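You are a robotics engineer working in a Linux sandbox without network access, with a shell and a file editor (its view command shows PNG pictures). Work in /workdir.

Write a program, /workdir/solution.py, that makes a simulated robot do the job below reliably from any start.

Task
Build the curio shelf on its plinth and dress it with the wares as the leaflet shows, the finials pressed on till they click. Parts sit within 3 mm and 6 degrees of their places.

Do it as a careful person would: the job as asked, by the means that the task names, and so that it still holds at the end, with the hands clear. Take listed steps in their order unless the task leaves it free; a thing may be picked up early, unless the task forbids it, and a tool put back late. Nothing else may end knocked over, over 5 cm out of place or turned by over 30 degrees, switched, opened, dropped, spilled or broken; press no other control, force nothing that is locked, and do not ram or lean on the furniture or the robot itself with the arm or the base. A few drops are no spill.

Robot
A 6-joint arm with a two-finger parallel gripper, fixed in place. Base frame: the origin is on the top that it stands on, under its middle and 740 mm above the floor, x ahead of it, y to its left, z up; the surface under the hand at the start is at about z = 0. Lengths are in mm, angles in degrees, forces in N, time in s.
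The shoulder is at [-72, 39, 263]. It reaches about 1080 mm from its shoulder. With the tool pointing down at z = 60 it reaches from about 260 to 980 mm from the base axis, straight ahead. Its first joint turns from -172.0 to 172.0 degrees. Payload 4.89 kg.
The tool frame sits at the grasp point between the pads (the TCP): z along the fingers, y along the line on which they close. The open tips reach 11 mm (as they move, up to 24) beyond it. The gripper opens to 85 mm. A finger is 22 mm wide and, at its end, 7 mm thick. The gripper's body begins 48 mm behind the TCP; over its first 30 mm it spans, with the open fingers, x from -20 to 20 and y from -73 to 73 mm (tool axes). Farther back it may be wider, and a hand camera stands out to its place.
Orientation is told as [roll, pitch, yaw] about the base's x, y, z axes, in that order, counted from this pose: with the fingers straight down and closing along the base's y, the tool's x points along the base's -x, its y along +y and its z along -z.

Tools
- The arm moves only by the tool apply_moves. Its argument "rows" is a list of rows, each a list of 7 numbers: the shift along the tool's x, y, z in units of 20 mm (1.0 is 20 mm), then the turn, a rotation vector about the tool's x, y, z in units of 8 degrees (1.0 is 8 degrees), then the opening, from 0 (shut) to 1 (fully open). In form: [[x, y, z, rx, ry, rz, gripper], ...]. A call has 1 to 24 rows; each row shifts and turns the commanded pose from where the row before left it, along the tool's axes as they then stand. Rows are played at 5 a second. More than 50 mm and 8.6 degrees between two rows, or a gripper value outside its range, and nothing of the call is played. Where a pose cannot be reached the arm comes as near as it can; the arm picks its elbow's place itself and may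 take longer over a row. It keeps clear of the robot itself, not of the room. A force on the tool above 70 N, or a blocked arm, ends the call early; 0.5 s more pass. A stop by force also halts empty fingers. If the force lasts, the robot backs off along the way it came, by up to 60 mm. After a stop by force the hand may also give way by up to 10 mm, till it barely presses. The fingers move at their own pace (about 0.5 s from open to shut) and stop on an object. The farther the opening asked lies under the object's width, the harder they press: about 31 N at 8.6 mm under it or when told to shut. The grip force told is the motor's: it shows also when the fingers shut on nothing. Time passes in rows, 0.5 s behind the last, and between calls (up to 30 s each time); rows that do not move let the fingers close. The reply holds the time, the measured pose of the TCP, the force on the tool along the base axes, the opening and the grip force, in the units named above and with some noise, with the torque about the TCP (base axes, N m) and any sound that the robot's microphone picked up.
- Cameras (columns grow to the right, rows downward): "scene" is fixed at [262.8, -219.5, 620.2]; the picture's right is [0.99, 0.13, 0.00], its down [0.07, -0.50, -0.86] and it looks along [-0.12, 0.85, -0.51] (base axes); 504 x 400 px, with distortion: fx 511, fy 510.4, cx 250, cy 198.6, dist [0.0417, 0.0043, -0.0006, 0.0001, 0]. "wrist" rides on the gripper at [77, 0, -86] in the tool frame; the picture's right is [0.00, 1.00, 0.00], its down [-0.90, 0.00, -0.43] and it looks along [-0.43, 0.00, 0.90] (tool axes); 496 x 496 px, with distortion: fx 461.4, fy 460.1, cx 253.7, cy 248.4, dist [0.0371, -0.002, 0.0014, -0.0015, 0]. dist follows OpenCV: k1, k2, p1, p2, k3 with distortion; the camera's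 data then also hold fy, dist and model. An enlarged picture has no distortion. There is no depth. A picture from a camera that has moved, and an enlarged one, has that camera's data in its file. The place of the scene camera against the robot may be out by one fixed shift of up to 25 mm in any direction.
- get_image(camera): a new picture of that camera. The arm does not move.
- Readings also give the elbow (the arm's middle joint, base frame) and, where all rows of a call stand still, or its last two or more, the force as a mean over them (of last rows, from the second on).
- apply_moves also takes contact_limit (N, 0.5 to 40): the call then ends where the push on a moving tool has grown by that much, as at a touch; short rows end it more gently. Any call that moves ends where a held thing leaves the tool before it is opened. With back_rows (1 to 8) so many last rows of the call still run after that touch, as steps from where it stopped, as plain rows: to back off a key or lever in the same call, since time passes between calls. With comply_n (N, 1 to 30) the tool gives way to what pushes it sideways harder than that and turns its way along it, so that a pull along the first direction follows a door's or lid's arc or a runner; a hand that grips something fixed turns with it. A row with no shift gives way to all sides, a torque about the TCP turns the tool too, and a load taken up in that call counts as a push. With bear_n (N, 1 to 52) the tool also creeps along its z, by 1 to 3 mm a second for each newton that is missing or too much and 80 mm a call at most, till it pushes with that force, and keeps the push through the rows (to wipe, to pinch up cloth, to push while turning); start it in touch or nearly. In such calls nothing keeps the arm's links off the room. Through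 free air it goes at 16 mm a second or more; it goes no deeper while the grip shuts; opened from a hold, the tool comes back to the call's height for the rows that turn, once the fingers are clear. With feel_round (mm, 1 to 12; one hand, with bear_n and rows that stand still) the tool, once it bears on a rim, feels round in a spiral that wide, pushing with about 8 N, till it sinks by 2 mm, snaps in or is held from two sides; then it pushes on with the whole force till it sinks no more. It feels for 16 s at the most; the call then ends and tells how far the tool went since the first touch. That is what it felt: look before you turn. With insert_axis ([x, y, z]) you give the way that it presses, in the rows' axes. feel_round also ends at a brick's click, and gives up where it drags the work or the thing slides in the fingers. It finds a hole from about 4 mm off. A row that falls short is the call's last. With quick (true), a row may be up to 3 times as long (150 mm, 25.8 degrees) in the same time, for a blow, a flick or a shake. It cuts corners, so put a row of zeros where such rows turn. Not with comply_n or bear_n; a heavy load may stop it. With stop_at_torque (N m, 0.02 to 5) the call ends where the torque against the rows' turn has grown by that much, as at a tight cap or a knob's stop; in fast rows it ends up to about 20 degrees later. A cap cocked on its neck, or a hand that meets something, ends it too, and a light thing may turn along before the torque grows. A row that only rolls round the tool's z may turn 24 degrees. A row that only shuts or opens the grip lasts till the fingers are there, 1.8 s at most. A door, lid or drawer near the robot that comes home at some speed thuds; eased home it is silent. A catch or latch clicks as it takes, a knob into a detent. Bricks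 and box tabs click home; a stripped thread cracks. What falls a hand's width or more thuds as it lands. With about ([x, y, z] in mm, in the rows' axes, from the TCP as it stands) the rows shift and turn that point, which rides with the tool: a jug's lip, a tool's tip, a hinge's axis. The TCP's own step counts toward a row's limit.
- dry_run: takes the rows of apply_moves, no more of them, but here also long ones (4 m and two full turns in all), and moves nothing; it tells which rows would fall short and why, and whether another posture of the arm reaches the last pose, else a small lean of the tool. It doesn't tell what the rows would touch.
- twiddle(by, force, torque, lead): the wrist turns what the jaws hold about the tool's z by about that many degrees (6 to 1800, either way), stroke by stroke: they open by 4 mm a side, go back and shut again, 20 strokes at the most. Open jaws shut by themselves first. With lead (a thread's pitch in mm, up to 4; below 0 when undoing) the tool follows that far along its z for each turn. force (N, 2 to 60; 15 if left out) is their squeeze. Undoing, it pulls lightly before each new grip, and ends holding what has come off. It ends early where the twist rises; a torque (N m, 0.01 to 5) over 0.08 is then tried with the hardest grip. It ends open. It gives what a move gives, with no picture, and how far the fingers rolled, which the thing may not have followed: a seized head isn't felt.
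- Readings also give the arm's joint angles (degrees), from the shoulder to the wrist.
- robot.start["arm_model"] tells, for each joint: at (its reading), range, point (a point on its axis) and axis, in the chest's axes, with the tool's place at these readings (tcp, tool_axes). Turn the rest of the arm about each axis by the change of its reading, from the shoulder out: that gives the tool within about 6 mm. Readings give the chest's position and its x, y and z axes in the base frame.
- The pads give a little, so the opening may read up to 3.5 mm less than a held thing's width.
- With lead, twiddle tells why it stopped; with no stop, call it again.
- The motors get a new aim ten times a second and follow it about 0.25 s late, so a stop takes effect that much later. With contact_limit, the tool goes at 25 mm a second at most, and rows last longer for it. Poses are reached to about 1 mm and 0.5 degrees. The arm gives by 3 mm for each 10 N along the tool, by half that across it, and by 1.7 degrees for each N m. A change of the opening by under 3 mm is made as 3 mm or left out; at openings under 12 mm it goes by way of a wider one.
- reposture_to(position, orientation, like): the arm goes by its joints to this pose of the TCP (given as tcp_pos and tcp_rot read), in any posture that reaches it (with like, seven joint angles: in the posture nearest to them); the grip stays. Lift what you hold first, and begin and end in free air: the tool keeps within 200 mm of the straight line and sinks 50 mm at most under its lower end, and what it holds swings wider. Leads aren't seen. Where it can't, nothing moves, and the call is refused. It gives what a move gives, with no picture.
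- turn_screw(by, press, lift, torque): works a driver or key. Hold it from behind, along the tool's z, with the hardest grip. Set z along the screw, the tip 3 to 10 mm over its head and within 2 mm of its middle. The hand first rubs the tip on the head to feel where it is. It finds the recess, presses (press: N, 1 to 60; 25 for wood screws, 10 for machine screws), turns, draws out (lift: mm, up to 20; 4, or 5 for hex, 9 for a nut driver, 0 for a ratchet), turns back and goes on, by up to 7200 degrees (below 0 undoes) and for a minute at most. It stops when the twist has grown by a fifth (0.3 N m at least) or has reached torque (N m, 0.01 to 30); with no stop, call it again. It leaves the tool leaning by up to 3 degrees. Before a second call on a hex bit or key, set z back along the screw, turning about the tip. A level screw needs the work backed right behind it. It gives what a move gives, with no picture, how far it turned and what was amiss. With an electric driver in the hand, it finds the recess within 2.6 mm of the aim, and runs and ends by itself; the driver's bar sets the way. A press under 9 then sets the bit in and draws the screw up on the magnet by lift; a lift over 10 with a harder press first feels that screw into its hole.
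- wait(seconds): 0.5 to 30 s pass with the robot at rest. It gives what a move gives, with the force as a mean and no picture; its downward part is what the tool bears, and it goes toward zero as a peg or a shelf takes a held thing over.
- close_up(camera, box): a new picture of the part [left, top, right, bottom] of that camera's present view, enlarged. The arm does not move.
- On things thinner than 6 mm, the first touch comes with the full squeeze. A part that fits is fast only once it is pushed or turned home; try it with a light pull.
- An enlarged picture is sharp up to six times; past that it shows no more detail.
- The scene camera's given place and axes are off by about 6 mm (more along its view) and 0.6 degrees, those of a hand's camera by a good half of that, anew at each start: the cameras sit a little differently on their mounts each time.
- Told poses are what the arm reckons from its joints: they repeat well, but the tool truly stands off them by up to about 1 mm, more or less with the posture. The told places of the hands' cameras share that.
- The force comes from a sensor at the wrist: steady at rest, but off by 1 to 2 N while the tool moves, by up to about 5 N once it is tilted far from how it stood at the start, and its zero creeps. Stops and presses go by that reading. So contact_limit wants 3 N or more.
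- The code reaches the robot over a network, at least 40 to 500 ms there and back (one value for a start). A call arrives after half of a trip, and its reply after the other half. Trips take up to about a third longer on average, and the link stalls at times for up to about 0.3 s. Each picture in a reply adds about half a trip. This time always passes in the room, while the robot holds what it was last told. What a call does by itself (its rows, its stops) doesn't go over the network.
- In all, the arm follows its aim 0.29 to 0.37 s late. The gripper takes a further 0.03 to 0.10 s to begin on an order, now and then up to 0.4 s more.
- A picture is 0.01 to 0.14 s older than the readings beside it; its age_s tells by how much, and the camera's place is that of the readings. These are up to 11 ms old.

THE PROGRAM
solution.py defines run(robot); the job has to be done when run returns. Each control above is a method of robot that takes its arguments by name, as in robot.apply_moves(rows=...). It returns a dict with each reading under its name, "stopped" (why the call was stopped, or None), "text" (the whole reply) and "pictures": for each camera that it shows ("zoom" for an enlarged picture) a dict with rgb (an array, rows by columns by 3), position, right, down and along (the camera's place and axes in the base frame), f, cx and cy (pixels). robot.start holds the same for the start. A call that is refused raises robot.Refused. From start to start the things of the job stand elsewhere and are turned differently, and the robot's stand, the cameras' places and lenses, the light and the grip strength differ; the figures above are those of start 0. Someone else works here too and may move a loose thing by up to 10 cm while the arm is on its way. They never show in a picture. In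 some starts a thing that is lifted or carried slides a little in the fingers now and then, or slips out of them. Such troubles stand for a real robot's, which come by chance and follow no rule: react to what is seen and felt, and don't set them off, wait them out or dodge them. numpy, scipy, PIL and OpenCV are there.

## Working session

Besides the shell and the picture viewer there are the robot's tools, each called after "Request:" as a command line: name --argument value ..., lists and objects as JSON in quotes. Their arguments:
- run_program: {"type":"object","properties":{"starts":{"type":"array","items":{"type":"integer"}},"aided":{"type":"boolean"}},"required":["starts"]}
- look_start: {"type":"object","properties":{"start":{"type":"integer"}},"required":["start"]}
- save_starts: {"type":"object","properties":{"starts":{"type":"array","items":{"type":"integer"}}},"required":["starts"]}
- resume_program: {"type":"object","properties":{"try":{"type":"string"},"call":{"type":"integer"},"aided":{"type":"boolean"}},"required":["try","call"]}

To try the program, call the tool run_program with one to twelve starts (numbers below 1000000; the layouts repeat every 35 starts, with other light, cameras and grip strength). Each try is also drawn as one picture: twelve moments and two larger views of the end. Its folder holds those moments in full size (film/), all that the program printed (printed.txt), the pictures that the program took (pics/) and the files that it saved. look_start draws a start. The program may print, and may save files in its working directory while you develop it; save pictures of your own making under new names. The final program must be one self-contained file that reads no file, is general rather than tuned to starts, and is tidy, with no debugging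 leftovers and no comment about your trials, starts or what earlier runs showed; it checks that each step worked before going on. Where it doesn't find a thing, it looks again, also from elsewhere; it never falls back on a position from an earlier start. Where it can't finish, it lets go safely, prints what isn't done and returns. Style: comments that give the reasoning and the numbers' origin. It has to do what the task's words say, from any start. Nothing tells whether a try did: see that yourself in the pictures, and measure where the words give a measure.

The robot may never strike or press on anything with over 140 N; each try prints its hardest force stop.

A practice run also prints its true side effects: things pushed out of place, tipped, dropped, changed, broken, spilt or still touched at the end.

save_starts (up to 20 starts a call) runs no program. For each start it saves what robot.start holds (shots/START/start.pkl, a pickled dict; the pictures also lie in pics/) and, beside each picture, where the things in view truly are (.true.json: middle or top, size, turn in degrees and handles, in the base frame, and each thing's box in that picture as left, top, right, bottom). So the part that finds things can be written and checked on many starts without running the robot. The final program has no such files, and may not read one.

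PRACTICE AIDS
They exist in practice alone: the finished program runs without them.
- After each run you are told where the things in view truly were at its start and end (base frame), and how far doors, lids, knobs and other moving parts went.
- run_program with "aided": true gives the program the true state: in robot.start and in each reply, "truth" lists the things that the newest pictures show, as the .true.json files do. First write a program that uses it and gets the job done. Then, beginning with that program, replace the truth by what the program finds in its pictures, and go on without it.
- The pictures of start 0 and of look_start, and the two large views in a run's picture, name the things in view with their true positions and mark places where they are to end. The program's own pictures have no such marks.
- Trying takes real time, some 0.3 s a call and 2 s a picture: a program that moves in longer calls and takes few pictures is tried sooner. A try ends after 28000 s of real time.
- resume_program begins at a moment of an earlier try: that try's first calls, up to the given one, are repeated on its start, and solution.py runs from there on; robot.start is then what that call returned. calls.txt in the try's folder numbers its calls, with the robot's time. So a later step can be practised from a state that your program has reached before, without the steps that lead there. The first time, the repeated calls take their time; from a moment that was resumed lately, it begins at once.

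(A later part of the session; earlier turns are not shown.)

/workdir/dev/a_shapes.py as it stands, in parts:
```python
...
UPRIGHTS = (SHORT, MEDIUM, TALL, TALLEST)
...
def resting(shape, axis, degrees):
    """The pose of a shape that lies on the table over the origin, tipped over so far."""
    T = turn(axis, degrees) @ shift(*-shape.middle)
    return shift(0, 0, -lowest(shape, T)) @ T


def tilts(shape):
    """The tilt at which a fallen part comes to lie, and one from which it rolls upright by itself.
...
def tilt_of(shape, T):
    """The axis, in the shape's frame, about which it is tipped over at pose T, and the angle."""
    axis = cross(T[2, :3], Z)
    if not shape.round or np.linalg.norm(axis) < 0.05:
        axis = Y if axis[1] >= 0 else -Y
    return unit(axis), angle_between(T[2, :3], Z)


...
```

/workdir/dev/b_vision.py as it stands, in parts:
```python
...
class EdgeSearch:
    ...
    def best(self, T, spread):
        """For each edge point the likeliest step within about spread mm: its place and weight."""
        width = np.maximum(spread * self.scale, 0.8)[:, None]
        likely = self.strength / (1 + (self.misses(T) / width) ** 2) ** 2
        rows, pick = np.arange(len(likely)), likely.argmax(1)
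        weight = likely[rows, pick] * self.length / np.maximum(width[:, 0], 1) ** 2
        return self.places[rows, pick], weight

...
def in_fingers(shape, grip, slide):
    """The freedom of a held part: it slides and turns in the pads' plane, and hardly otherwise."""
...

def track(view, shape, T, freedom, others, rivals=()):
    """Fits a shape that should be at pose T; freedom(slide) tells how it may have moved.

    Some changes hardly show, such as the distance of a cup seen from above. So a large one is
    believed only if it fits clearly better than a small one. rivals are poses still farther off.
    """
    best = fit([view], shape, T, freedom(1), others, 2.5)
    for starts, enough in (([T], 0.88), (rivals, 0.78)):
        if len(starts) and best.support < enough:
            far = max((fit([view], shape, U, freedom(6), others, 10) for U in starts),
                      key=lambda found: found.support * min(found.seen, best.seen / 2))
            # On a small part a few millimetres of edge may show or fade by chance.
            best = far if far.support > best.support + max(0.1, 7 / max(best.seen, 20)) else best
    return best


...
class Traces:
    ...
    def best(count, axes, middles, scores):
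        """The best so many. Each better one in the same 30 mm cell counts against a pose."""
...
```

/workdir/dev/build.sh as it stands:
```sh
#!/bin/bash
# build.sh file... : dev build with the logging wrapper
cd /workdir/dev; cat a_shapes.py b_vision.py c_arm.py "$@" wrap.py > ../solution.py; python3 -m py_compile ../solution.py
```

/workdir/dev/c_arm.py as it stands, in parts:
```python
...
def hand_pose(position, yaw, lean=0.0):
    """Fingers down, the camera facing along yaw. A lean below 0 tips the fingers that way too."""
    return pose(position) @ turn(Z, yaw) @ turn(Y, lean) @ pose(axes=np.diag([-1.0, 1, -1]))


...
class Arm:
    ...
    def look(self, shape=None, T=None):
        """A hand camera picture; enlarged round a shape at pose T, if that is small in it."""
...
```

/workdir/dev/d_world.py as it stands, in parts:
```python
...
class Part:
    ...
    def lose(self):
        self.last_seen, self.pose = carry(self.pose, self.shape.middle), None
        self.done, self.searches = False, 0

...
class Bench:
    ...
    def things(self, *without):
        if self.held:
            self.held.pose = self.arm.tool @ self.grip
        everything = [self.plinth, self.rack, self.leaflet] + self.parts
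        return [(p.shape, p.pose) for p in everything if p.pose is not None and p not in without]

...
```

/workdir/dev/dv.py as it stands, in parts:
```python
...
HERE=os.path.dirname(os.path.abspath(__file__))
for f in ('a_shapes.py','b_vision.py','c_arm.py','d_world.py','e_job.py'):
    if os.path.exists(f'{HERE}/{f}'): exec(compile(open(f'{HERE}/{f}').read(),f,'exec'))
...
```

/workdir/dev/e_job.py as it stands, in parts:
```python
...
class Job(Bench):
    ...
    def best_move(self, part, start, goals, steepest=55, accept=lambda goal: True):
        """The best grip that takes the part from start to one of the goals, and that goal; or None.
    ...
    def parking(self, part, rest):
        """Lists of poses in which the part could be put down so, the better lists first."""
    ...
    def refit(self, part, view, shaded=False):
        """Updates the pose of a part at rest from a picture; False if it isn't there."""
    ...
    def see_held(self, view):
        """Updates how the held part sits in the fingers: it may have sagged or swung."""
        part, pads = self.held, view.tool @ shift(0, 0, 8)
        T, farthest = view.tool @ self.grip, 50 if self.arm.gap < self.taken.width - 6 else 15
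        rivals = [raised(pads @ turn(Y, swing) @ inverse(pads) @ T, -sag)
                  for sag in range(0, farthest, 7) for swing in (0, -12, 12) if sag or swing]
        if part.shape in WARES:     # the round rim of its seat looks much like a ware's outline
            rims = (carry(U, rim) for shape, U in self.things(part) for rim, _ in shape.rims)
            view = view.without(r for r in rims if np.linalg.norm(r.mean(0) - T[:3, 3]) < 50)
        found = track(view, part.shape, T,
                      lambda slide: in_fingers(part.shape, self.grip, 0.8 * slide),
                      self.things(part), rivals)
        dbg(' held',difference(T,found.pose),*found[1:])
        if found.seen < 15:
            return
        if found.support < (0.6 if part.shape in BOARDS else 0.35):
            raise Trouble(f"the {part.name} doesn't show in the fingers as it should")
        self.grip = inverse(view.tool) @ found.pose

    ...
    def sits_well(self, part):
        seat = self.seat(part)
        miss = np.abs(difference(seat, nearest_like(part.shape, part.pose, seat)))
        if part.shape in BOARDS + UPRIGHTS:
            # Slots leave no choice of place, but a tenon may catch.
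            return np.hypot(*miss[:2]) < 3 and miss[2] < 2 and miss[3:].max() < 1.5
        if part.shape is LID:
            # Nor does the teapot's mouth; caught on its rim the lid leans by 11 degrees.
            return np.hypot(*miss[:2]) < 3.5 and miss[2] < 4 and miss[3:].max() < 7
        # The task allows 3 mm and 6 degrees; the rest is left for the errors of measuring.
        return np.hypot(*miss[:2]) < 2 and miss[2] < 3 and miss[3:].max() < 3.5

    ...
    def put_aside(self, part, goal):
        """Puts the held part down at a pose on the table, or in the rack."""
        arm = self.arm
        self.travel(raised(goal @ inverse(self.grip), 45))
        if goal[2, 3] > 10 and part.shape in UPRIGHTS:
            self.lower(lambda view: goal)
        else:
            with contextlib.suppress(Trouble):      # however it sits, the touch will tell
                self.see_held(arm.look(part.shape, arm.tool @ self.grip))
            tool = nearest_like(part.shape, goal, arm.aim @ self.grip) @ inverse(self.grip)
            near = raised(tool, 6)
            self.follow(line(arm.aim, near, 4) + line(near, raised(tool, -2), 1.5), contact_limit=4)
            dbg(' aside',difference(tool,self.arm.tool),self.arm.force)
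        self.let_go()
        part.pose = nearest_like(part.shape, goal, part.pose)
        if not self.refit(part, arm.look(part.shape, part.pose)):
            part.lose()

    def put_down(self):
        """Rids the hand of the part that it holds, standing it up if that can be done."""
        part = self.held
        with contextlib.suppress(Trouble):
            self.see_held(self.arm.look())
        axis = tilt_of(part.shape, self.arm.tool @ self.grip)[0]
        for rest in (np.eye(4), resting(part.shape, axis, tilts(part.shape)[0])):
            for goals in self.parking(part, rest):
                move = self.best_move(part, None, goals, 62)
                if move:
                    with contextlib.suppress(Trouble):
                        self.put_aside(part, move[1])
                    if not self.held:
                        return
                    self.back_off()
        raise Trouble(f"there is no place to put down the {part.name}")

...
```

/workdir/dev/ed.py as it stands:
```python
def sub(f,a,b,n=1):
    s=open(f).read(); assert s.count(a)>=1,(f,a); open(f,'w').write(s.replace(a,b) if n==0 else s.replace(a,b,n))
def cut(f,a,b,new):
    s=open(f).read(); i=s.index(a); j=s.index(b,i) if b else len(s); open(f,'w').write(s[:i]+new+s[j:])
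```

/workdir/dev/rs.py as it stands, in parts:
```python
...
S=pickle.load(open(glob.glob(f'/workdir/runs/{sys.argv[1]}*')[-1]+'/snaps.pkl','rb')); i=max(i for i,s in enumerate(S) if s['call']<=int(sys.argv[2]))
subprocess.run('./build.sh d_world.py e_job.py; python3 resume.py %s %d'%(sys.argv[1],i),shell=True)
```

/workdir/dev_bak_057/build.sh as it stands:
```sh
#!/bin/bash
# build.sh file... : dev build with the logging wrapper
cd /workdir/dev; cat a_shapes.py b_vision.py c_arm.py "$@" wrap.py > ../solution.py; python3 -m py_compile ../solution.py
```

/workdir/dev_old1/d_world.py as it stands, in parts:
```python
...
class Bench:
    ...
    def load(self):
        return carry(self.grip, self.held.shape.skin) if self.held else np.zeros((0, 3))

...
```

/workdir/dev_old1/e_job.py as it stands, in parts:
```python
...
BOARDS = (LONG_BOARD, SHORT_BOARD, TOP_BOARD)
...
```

```bash
cd /workdir/dev; python3 - <<'E'
from ed import *
f='b_vision.py'
sub(f,'def track(view, shape, T, freedom, others, rivals=()):','def track(view, shape, T, freedom, others, rivals=(), enough=0.88):')
sub(f,'''    Some changes hardly show, such as the distance of a cup seen from above. So a large one is
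    believed only if it fits clearly better than a small one. rivals are poses still farther off.
''','''    Some changes hardly show, such as the distance of a cup seen from above. So a large one is
    believed only if a small one hasn't enough support, and it fits clearly better. rivals are
    poses still farther off.
''')
sub(f,'''    for starts, enough in (([T], 0.88), (rivals, 0.78)):
        if len(starts) and best.support < enough:''','''    for starts, least in (([T], enough), (rivals, enough - 0.1)):
        if len(starts) and best.support < least:''')
f='e_job.py'
sub(f,'''        found = track(view, part.shape, T,
                      lambda slide: in_fingers(part.shape, self.grip, 0.8 * slide),
                      self.things(part), rivals)
''','''        # A round thing's tilt shows so little that a wrong one may fit better than the true one.
        found = track(view, part.shape, T,
                      lambda slide: in_fingers(part.shape, self.grip, 0.8 * slide),
                      self.things(part), rivals, 0.88 if part.shape in BOARDS + UPRIGHTS else 0.6)
''')
sub(f,'return np.hypot(*miss[:2]) < 3.5 and miss[2] < 4 and miss[3:].max() < 7','return np.hypot(*miss[:2]) < 3 and miss[2] < 2.5 and miss[3:].max() < 3.5')
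sub(f,'caught on its rim the lid leans by 11 degrees','caught on its rim the lid stays 2 mm up and leans')
cut(f,'''        axis = tilt_of(part.shape, self.arm.tool @ self.grip)[0]
''','''            for goals in self.parking(part, rest):
                move = self.best_move(part, None, goals, 62)''','''        standing, lying = (Y, 0), (tilt_of(shape, self.arm.tool @ self.grip)[0], tilts(shape)[0])
        # Failing those, more or less as it hangs from a plumb hand: it then settles by itself.
        axis, tilt = tilt_of(shape, hand_pose((0, 0, 0), 0) @ self.grip)
        for rest in (standing, lying, (axis, tilt / 3), (axis, tilt)):
''')
sub(f,'''            for goals in self.parking(part, rest):
                move = self.best_move(part, None, goals, 62)''','''            for goals in self.parking(part, resting(shape, *rest)):
                move = self.best_move(part, None, goals, 62)''')
sub(f,'''standing it up if that can be done."""
        part = self.held
''','''standing it up if that can be done."""
        part, shape = self.held, self.held.shape
''')
E
sed -n '/def put_down/,/def back_off/p' e_job.py; cat rs.py; awk 'length>100 && !/dbg/' b_vision.py d_world.py e_job.py
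```

```text
    def put_down(self):
        """Rids the hand of the part that it holds, standing it up if that can be done."""
        part, shape = self.held, self.held.shape
        with contextlib.suppress(Trouble):
            self.see_held(self.arm.look())
        standing, lying = (Y, 0), (tilt_of(shape, self.arm.tool @ self.grip)[0], tilts(shape)[0])
        # Failing those, more or less as it hangs from a plumb hand: it then settles by itself.
        axis, tilt = tilt_of(shape, hand_pose((0, 0, 0), 0) @ self.grip)
        for rest in (standing, lying, (axis, tilt / 3), (axis, tilt)):
            for goals in self.parking(part, resting(shape, *rest)):
                move = self.best_move(part, None, goals, 62)
                if move:
                    with contextlib.suppress(Trouble):
                        self.put_aside(part, move[1])
                    if not self.held:
                        return
                    self.back_off()
        raise Trouble(f"there is no place to put down the {part.name}")

    def back_off(self):
"""rs.py RUN CALL : build, to resume from the last snapshot at or before CALL"""
import sys,pickle,glob,os,subprocess
S=pickle.load(open(glob.glob(f'/workdir/runs/{sys.argv[1]}*')[-1]+'/snaps.pkl','rb')); i=max(i for i,s in enumerate(S) if s['call']<=int(sys.argv[2]))
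subprocess.run('./build.sh d_world.py e_job.py; python3 resume.py %s %d'%(sys.argv[1],i),shell=True)
```

```bash
cd /workdir/dev; cat resume.py; python3 rs.py 057_start132 360; echo "
_r0=restore
def restore(job,S):
    _r0(job,S)
    if job.held: job.taken=Grip(0,48,64,inverse(job.grip))
" >> ../solution.py; tail -8 ../solution.py | cut -c1-200
```

```text
"""resume.py run index : embeds a snapshot in solution.py; prints the call to resume from"""
import pickle,glob,sys,zlib,base64
d=glob.glob(f'/workdir/runs/{sys.argv[1]}*')[-1]; S=pickle.load(open(d+'/snaps.pkl','rb'))[int(sys.argv[2])]
open('/workdir/solution.py','a').write('\nRESUME=%r\n'%base64.b64encode(zlib.compress(pickle.dumps(S)))); print(d,S['call'],sum(p['done'] for p in S['parts']))
/workdir/runs/057_start132 359 7

RESUME=b'eJzt3QlUE1e4B/BElkTAokK1WmuoKxarxd0i3LEUVBBUxBUVExgIGJIQEgWLBilryVMro0hx39faWusud6y0Fa21KlZrfYqC4oZQtYoK5E0SYssixoznYH3f7xwIudz5c787cydDODoJlouDu3E5OnMoZ41liFAiofzCuRqrKJlKqqQ0baSqKHlcr+AQmYL

_r0=restore
def restore(job,S):
    _r0(job,S)
    if job.held: job.taken=Grip(0,48,64,inverse(job.grip))
```

Request:
resume_program --try "057_start132" --call 359 --aided true

```text
start 132: the program ran to its end; ended at 1544 s after 497 calls; force stops 0; side effects: none; picture: runs/058_start132/film.png
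truly, at the start (base frame, mm): shelf plinth middle [262.0, -525.0, 11.0], turned -99.0 degrees; medium upright middle [385.0, -234.0, 48.0], turned -90.0 degrees; medium upright middle [385.0, -298.0, 48.0], turned -90.0 degrees; tallest upright middle [385.0, -170.0, 73.0], turned -90.0 degrees; short upright middle [385.0, -330.0, 38.0], turned -90.0 degrees; tall upright middle [385.0, -202.0, 63.0], turned -90.0 degrees; short upright middle [385.0, -266.0, 38.0], turned -90.0 degrees; long shelf board middle [268.0, -797.0, 5.0], turned -117.0 degrees; short shelf board middle [397.0, -766.0, 5.0], turned -75.0 degrees; top shelf board middle [420.0, -492.0, 9.0], turned 81.0 degrees; show cup middle [468.0, -95.0, 14.0], turned 79.0 degrees; show cup middle [88.0, -237.0, 14.0], turned 24.0 degrees; show cup middle [262.0, -281.0, 14.0], turned -155.0 degrees; bud vase middle [176.0, -310.0, 40.0], turned -88.0 degrees; show teapot middle [117.0, -515.0, 25.0], turned 141.0 degrees; show teapot lid middle [70.0, -665.0, 14.0], turned 131.0 degrees
truly, at the end (base frame, mm): shelf plinth middle [262.0, -525.0, 11.0], turned -99.0 degrees; medium upright middle [281.0, -407.0, 52.0], turned 81.0 degrees; medium upright middle [261.0, -526.0, 52.0], turned -99.0 degrees; tallest upright middle [242.0, -644.0, 77.0], turned -99.0 degrees; short upright middle [252.0, -576.0, 162.0], turned -99.0 degrees; tall upright middle [276.0, -435.0, 137.0], turned -99.0 degrees; short upright middle [257.0, -549.0, 112.0], turned -99.0 degrees; long shelf board middle [269.0, -478.0, 87.0], turned -99.0 degrees; short shelf board middle [249.0, -597.0, 137.0], turned -99.0 degrees; top shelf board middle [263.0, -505.0, 191.0], turned 81.0 degrees; show cup middle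 [271.0, -467.0, 33.0], turned 28.0 degrees; show cup middle [268.0, -482.0, 103.0], turned 170.0 degrees; show cup middle [246.0, -612.0, 153.0], turned -12.0 degrees; bud vase middle [252.0, -587.0, 59.0], turned -51.0 degrees; show teapot middle [265.0, -498.0, 214.0], turned -100.0 degrees; show teapot lid middle [263.0, -504.0, 243.0], turned 136.0 degrees
Trying again: the white cup doesn't seem to sit well.
The shelf is built and dressed.
calls 498 real 437 cpu 132
```

```bash
cd /workdir/dev; grep -v "feel\|anyhow\|check" ../runs/058_start132/trace.txt | head -70 | cut -c1-170
```

```text
[2]  held [-0.01  0.01  0.05  0.   -0.04  0.01] 0.85 0.99377316 186.56
[6]  held [ 0.28 -0.53  0.09  0.15  0.24 -0.  ] 0.79 0.9984097 212.26
[7] stop stopped in row 16: the force on the tool changed by as much as was asked; the commanded po [553.44 -90.65  30.22] [-1.   0.4  0.3] 46.80
[7]  aside [ 0.79  0.86 -0.87 -0.12  0.1  -0.12] [-1.   0.4  0.3]
[10]  refit white cup [ 1.5  -3.05 -1.55 -0.23  0.63 -1.72] 0.77 1.0 312.40
[13]  refit short board [ 0.61 -0.33  0.13  0.01 -0.01 -0.07] 0.97 0.9649674 735.20
[13]  refit right finial [-0.02  0.08  0.22  0.07 -0.   -0.  ] 0.74 0.9651059 53.42
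[16]  refit white cup [-1.37 -0.04  0.03  0.09 -0.28  0.7 ] 0.59 0.9997627 280.92
[16] == white cup put_home [545.57 -96.76   4.13] [ 267.24 -481.25   89.99] [-2. 66. 94.] [45. 85.  5.]
[19]  refit white cup [ 1.32 -0.66 -0.52 -0.03  0.22 -0.51] 0.89 1.0 279.54
[22]  refit white cup [-0.26  0.36 -0.18  0.05 -0.25  0.61] 0.63 1.0 271.21
[22]  at grip [-0.51  0.01  0.51  0.26 -0.11  0.18]
[23]  gap 46.40 46.50 [-0.99  0.15  0.53]
[25]  held [-0.43  0.9  -4.19 -0.54 -0.17  0.  ] 0.80 0.9984793 199.44
[29]  held [-0.43 -0.07 -0.17 -0.07  0.03 -0.01] 0.75 0.98764765 203.39
[29]  shelf [-0.31  0.07  0.09  0.02 -0.   -0.12] 0.93 0.99248445 492.76
[29]  bearer [-0.    0.05  0.01 -0.   -0.    0.04] 0.93 0.8956232 42.98
[29]  miss [-0.85 -1.08 15.09  0.2   0.09 -0.  ]
[31]  held [-0.18 -0.08 -0.17 -0.04  0.01 -0.  ] 0.76 0.9743837 189.49
[31]  shelf [ 0.19 -0.26  0.08  0.01  0.   -0.04] 0.98 0.9806478 443.64
[31]  bearer [ 0.    0.04  0.02 -0.    0.   -0.06] 1.00 1.0 39.10
[31]  miss [-0.24  0.13 -1.48  0.16  0.09 -0.  ]
[39]  down -0.82 [-0.68  0.01  0.47  0.04  0.08  0.06] [-0.73  0.35  2.39] 7
[42]  shelf [-0.44  0.5  -0.06  0.   -0.01  0.22] 0.93 0.9770115 963.87
[42]  bearer [0.22 0.   0.03 0.   0.   0.08] 0.96 0.90163934 389.50
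[42]  placed [-7.04 -1.49  3.33 -1.5   7.77  0.  ] 0.96 1.0 275.32
[42] TROUBLE the white cup doesn't seem to sit well 
[55] near white cup [ 267.31 -475.57  107.35] 4
[67] close white cup [ 267.42 -474.24  104.41] 4
[67] FOUND white cup [ 267.6  -474.66  104.06] [-0.14 -0.04  0.99] 0.94
[67] == white cup put_home [ 267.27 -472.7    90.2 ] [ 267.59 -480.83   90.15] [   2.   93. -154.] [ 5. 85. 45.]
[71]  refit white cup [-0.03 -0.44 -0.39 -0.06 -0.01  0.21] 0.92 1.0 298.20
[74]  refit white cup [ 0.57  0.65  0.09 -0.09  0.06  0.29] 0.94 0.9661282 307.61
[74]  at grip [-0.72  0.88  0.38  0.01  0.12  0.05]
[75]  gap 47.60 48 [-0.45 -0.23  0.74]
[77]  held [-0.3  -0.49  0.04 -0.12  0.41 -0.01] 0.87 0.97887874 190.20
[81]  held [-0.2  -0.12  0.07 -0.04  0.47 -0.01] 0.74 0.9686419 207.08
[81]  shelf [-0.51  0.68  0.18  0.01  0.02 -0.02] 0.95 0.98232263 634.40
[81]  bearer [-0.13 -0.48 -0.31  0.   -0.    0.22] 0.93 0.9988911 381.32
[81]  miss [-0.75  1.03 16.45  0.09  0.34  0.  ]
[83]  held [ 0.07 -0.11  0.16 -0.06  0.2   0.01] 0.70 0.96926606 128.53
[83]  shelf [0.01 0.09 0.08 0.01 0.   0.  ] 0.99 1.0 520.23
[83]  bearer [ 0.04 -0.02 -0.16  0.   -0.02  0.03] 0.96 1.0 307.17
[83]  miss [ 0.27  0.55 -0.06 -0.16  0.07  0.  ]
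[91]  down -1.68 [-0.04 -0.    1.69  0.26 -0.    0.12] [ 0.4  -0.06 -0.29] 7
[94]  shelf [-0.16 -0.07 -0.29  0.02  0.03  0.  ] 0.93 0.9955225 1010.90
[94]  bearer [ 0.03 -0.07  0.02  0.01 -0.   -0.05] 0.96 0.98555905 549.80
[94]  placed [-0.63  0.36  0.44  0.07  0.03 -0.  ] 0.96 1.0 294.42
[94] == lower short upright put_home [ 385.51 -263.33   18.  ] [ 257.18 -547.43   92.03] [-0. 90. 32.] [-0. 90. 16.]
[97]  refit lower short upright [ 1.24 -0.85 -0.27  0.02 -0.02  0.05] 0.95 1.0 311.43
[100]  refit lower short upright [ 0.21 -0.27 -0.11 -0.01 -0.14 -0.12] 0.94 0.95001775 314.44
[100]  at grip [-0.34  0.35 -0.22 -0.09 -0.04  0.06]
[101]  gap 58.00 58 [-0.59 -0.02  0.63]
[103]  held [ 0.23 -0.04  0.47 -0.11  0.24 -0.07] 0.86 0.9495002 280.59
[107]  held [-0.09 -0.09  0.26 -0.02  0.41  0.1 ] 0.84 0.9337457 275.82
[107]  shelf [-0.2  -0.62 -0.02  0.   -0.    0.04] 0.99 0.9981243 368.19
[107]  bearer [ 0.05  0.19  0.07 -0.   -0.    0.01] 0.99 0.97727275 335.16
[107]  miss [ 0.21  0.37 16.36 -0.03  0.51  0.25]
[109]  held [ 0.03  0.01  0.03  0.07  0.02 -0.03] 0.77 0.93405 276.01
[109]  shelf [ 0.22 -0.03 -0.09 -0.   -0.   -0.02] 0.99 1.0 313.72
[109]  bearer [ 0.   -0.   -0.01 -0.    0.    0.02] 1.00 0.96660227 252.85
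[109]  miss [-0.11 -0.13 -0.11  0.05  0.53  0.21]
[122]  down 0.32 [-1.15 -0.29 -0.31 -0.05 -0.    0.15] [-0.12  0.24  3.17] 12
[125]  shelf [ 0.05  0.44 -0.06  0.01 -0.   -0.02] 0.85 0.9852911 1067.74
[125]  bearer [-0.13 -1.24  0.11  0.   -0.    0.24] 0.93 0.96734536 262.49
[125]  placed [ 0.78  0.3  -0.31 -0.05 -0.1  -0.3 ] 0.93 1.0 310.85
[128]  refit short board [-0.02 -0.    0.03  0.    0.01  0.  ] 0.97 0.9624579 735.20
[128]  refit right finial [-0.01  0.06  0.11 -0.29 -0.    0.  ] 0.68 0.90643656 30.41
[128] == short board put_home [ 396.48 -764.68   -0.01] [ 249.43 -595.92  132.03] [-0. 90. -1.] [ 0. 90. 14.]
[131]  refit short board [ 0.13 -0.54 -0.26  0.01 -0.03  0.05] 0.91 0.95295644 733.73
```

```bash
cd /workdir/dev; python3 - <<'E'
from ed import *
f='e_job.py'
sub(f,'''        if not self.refit(part, arm.look(part.shape, part.pose)):
            part.lose()
''','''        rolls = 3 < tilt_of(part.shape, goal)[1] < tilts(part.shape)[0] - 3
        if rolls or not self.refit(part, arm.look(part.shape, part.pose)):
            part.lose()
''')
E
cat > ok3.py <<'E'
"""ok3.py RUNPREFIX... : verdict per run from the last true sightings"""
import pickle,glob,sys,numpy as np,collections
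np.set_printoptions(precision=1,suppress=True,linewidth=200)
PL={'medium upright':[(-120,52),(0,52)],'tallest upright':[(120,77)],'short upright':[(24,112),(52,162)],'tall upright':[(-92,137)],'long shelf board':[(-48,87)],'short shelf board':[(73,137)],'top shelf board':[(-20,191)],'show cup':[(-60,33.3),(-44,103.3),(88,153.3)],'bud vase':[(62,59.3)],'show teapot':[(-26.5,214)],'show teapot lid':[(-20,243.2)],'brass finial':[(-110,203.8),(70,203.8)]}
for d in sorted(sum((glob.glob(f'/workdir/runs/{a}*') for a in sys.argv[1:]),[])):
    L=pickle.load(open(d+'/log.pkl','rb')); T=[(i,t) for i,(n,k,r) in enumerate(L) for t in r.get('truth') or []]
    if not T: continue
    S=pickle.load(open(d+'/snaps.pkl','rb'))[-1]; M=S['parts'][-3]['pose']; ex=M[:2,0]/np.linalg.norm(M[:2,0])
    P=[t for i,t in T if t['name']=='shelf plinth'][-1]; out=[]; worst=0
    for name,pl in PL.items():
        for x,z in pl:
            c=[(i,t,np.array([(np.array(t['centre'][:2])-P['centre'][:2])@ex-x,(np.array(t['centre'][:2])-P['centre'][:2])@(-ex[1],ex[0]),t['centre'][2]-z])) for i,t in T if t['name']==name]
            c=[v for v in c if np.abs(v[2]).max()<14]
            if not c: out.append(f'{name}@{x} MISSING'); continue
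            i,t,e=c[-1]; tilt=min(t['tilt'],180-t['tilt']) if 'upright' in name else t['tilt']; worst=max(worst,np.hypot(*e[:2]))
            yaw=abs((t['yaw']-P['yaw']+90)%180-90) if name=='show teapot' or 'upright' in name or 'board' in name else 0
            if np.hypot(*e[:2])>2.6 or abs(e[2])>1.2 or tilt>2 or yaw>3: out.append(f'{name}@{x} {e} tilt {tilt} yaw {yaw} (call {i}/{len(L)})')
    print(d[-12:],'worst %.1f'%worst,'; '.join(out)[:230])
E
python3 ok3.py 055 057; ./build.sh d_world.py e_job.py
```

```text
055_start114 worst 3.1 bud vase@62 [ 2.3 -2.  -0.3] tilt 0 yaw 0 (call 971/972); brass finial@-110 MISSING; brass finial@70 MISSING
055_start116 worst 1.7 brass finial@70 MISSING
055_start120 worst 1.9 brass finial@-110 MISSING; brass finial@70 MISSING
055_start121 worst 1.3 
055_start122 worst 2.3 brass finial@-110 MISSING; brass finial@70 MISSING
055_start123 worst 1.3 show teapot@-26.5 MISSING; show teapot lid@-20 MISSING; brass finial@-110 MISSING; brass finial@70 MISSING
055_start124 worst 2.5 brass finial@-110 MISSING; brass finial@70 MISSING
055_start125 worst 1.7 brass finial@-110 MISSING; brass finial@70 MISSING
055_start126 worst 2.3 
055_start127 worst 1.7 brass finial@-110 MISSING; brass finial@70 MISSING
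055_start128 worst 3.1 show teapot@-26.5 [-0.6  2.7  0. ] tilt 0 yaw 2.0 (call 893/894); show teapot lid@-20 [-1.7  2.6 -0.2] tilt 0 yaw 0 (call 893/894); brass finial@-110 MISSING; brass finial@70 MISSING
055_start129 worst 2.5 brass finial@-110 MISSING
057_start109 worst 1.6 brass finial@-110 MISSING; brass finial@70 MISSING
057_start123 worst 1.3 top shelf board@-20 MISSING; show teapot@-26.5 MISSING; show teapot lid@-20 MISSING; brass finial@-110 MISSING; brass finial@70 MISSING
057_start130 worst 1.6 brass finial@-110 MISSING; brass finial@70 MISSING
057_start131 worst 2.6 show teapot lid@-20 [-2.6  0.2 -0.2] tilt 0 yaw 0 (call 705/706); brass finial@-110 MISSING
057_start132 worst 2.0 short upright@24 MISSING; short upright@52 MISSING; short shelf board@73 MISSING; top shelf board@-20 MISSING; show cup@-44 [ 0.7 -1.8  5.7] tilt 0 yaw 0 (call 358/385); show cup@88 MISSING; show teapot@-26.5 MISSING; show teapot 
057_start133 worst 1.4 brass finial@-110 MISSING; brass finial@70 MISSING
057_start134 worst 1.6 show teapot lid@-20 [-0.   1.   1.8] tilt 12 yaw 0 (call 782/783); brass finial@-110 MISSING; brass finial@70 MISSING
057_start135 worst 2.5 brass finial@-110 MISSING; brass finial@70 MISSING
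057_start136 worst 1.2 brass finial@70 MISSING
057_start137 worst 3.8 show teapot lid@-20 [-3.   2.4 -0.2] tilt 0 yaw 0 (call 820/821); brass finial@-110 MISSING
057_start138 worst 1.5 
057_start139 worst 2.7 show teapot lid@-20 [-2.1 -1.6 -0.2] tilt 0 yaw 0 (call 726/727); brass finial@-110 MISSING; brass finial@70 MISSING
```

```bash
cd /workdir/dev; wc -l a_shapes.py b_vision.py c_arm.py d_world.py e_job.py; cat build.sh; cat final.py; cat ok3.py
```

```text
   385 a_shapes.py
   588 b_vision.py
   275 c_arm.py
   563 d_world.py
   811 e_job.py
  2622 total
#!/bin/bash
# build.sh file... : dev build with the logging wrapper
cd /workdir/dev; cat a_shapes.py b_vision.py c_arm.py "$@" wrap.py > ../solution.py; python3 -m py_compile ../solution.py
"""final.py : the deliverable, without the practice hooks"""
import re
parts=[]
for f in ('a_shapes.py','b_vision.py','c_arm.py','d_world.py','e_job.py'):
    lines=[l.rstrip() for l in open(f).read().split('\n') if not re.search(r'\bdbg(fit|snap)?\(',l)]
    parts.append('\n'.join(lines).strip('\n'))
s=re.sub(r'\n{4,}','\n\n\n','\n\n\n'.join(parts))+'\n'
open('../solution.py','w').write(s); compile(s,'solution.py','exec')
print(len(s.split('\n')),'lines;',sum(len(l)>100 for l in s.split('\n')),'over 100;',sum(len(l)>110 for l in s.split('\n')),'over 110')
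"""ok3.py RUNPREFIX... : verdict per run from the last true sightings"""
import pickle,glob,sys,numpy as np,collections
np.set_printoptions(precision=1,suppress=True,linewidth=200)
PL={'medium upright':[(-120,52),(0,52)],'tallest upright':[(120,77)],'short upright':[(24,112),(52,162)],'tall upright':[(-92,137)],'long shelf board':[(-48,87)],'short shelf board':[(73,137)],'top shelf board':[(-20,191)],'show cup':[(-60,33.3),(-44,103.3),(88,153.3)],'bud vase':[(62,59.3)],'show teapot':[(-26.5,214)],'show teapot lid':[(-20,243.2)],'brass finial':[(-110,203.8),(70,203.8)]}
for d in sorted(sum((glob.glob(f'/workdir/runs/{a}*') for a in sys.argv[1:]),[])):
    L=pickle.load(open(d+'/log.pkl','rb')); T=[(i,t) for i,(n,k,r) in enumerate(L) for t in r.get('truth') or []]
    if not T: continue
    S=pickle.load(open(d+'/snaps.pkl','rb'))[-1]; M=S['parts'][-3]['pose']; ex=M[:2,0]/np.linalg.norm(M[:2,0])
    P=[t for i,t in T if t['name']=='shelf plinth'][-1]; out=[]; worst=0
    for name,pl in PL.items():
        for x,z in pl:
            c=[(i,t,np.array([(np.array(t['centre'][:2])-P['centre'][:2])@ex-x,(np.array(t['centre'][:2])-P['centre'][:2])@(-ex[1],ex[0]),t['centre'][2]-z])) for i,t in T if t['name']==name]
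            c=[v for v in c if np.abs(v[2]).max()<14]
            if not c: out.append(f'{name}@{x} MISSING'); continue
            i,t,e=c[-1]; tilt=min(t['tilt'],180-t['tilt']) if 'upright' in name else t['tilt']; worst=max(worst,np.hypot(*e[:2]))
            yaw=abs((t['yaw']-P['yaw']+90)%180-90) if name=='show teapot' or 'upright' in name or 'board' in name else 0
            if np.hypot(*e[:2])>2.6 or abs(e[2])>1.2 or tilt>2 or yaw>3: out.append(f'{name}@{x} {e} tilt {tilt} yaw {yaw} (call {i}/{len(L)})')
    print(d[-12:],'worst %.1f'%worst,'; '.join(out)[:230])
```

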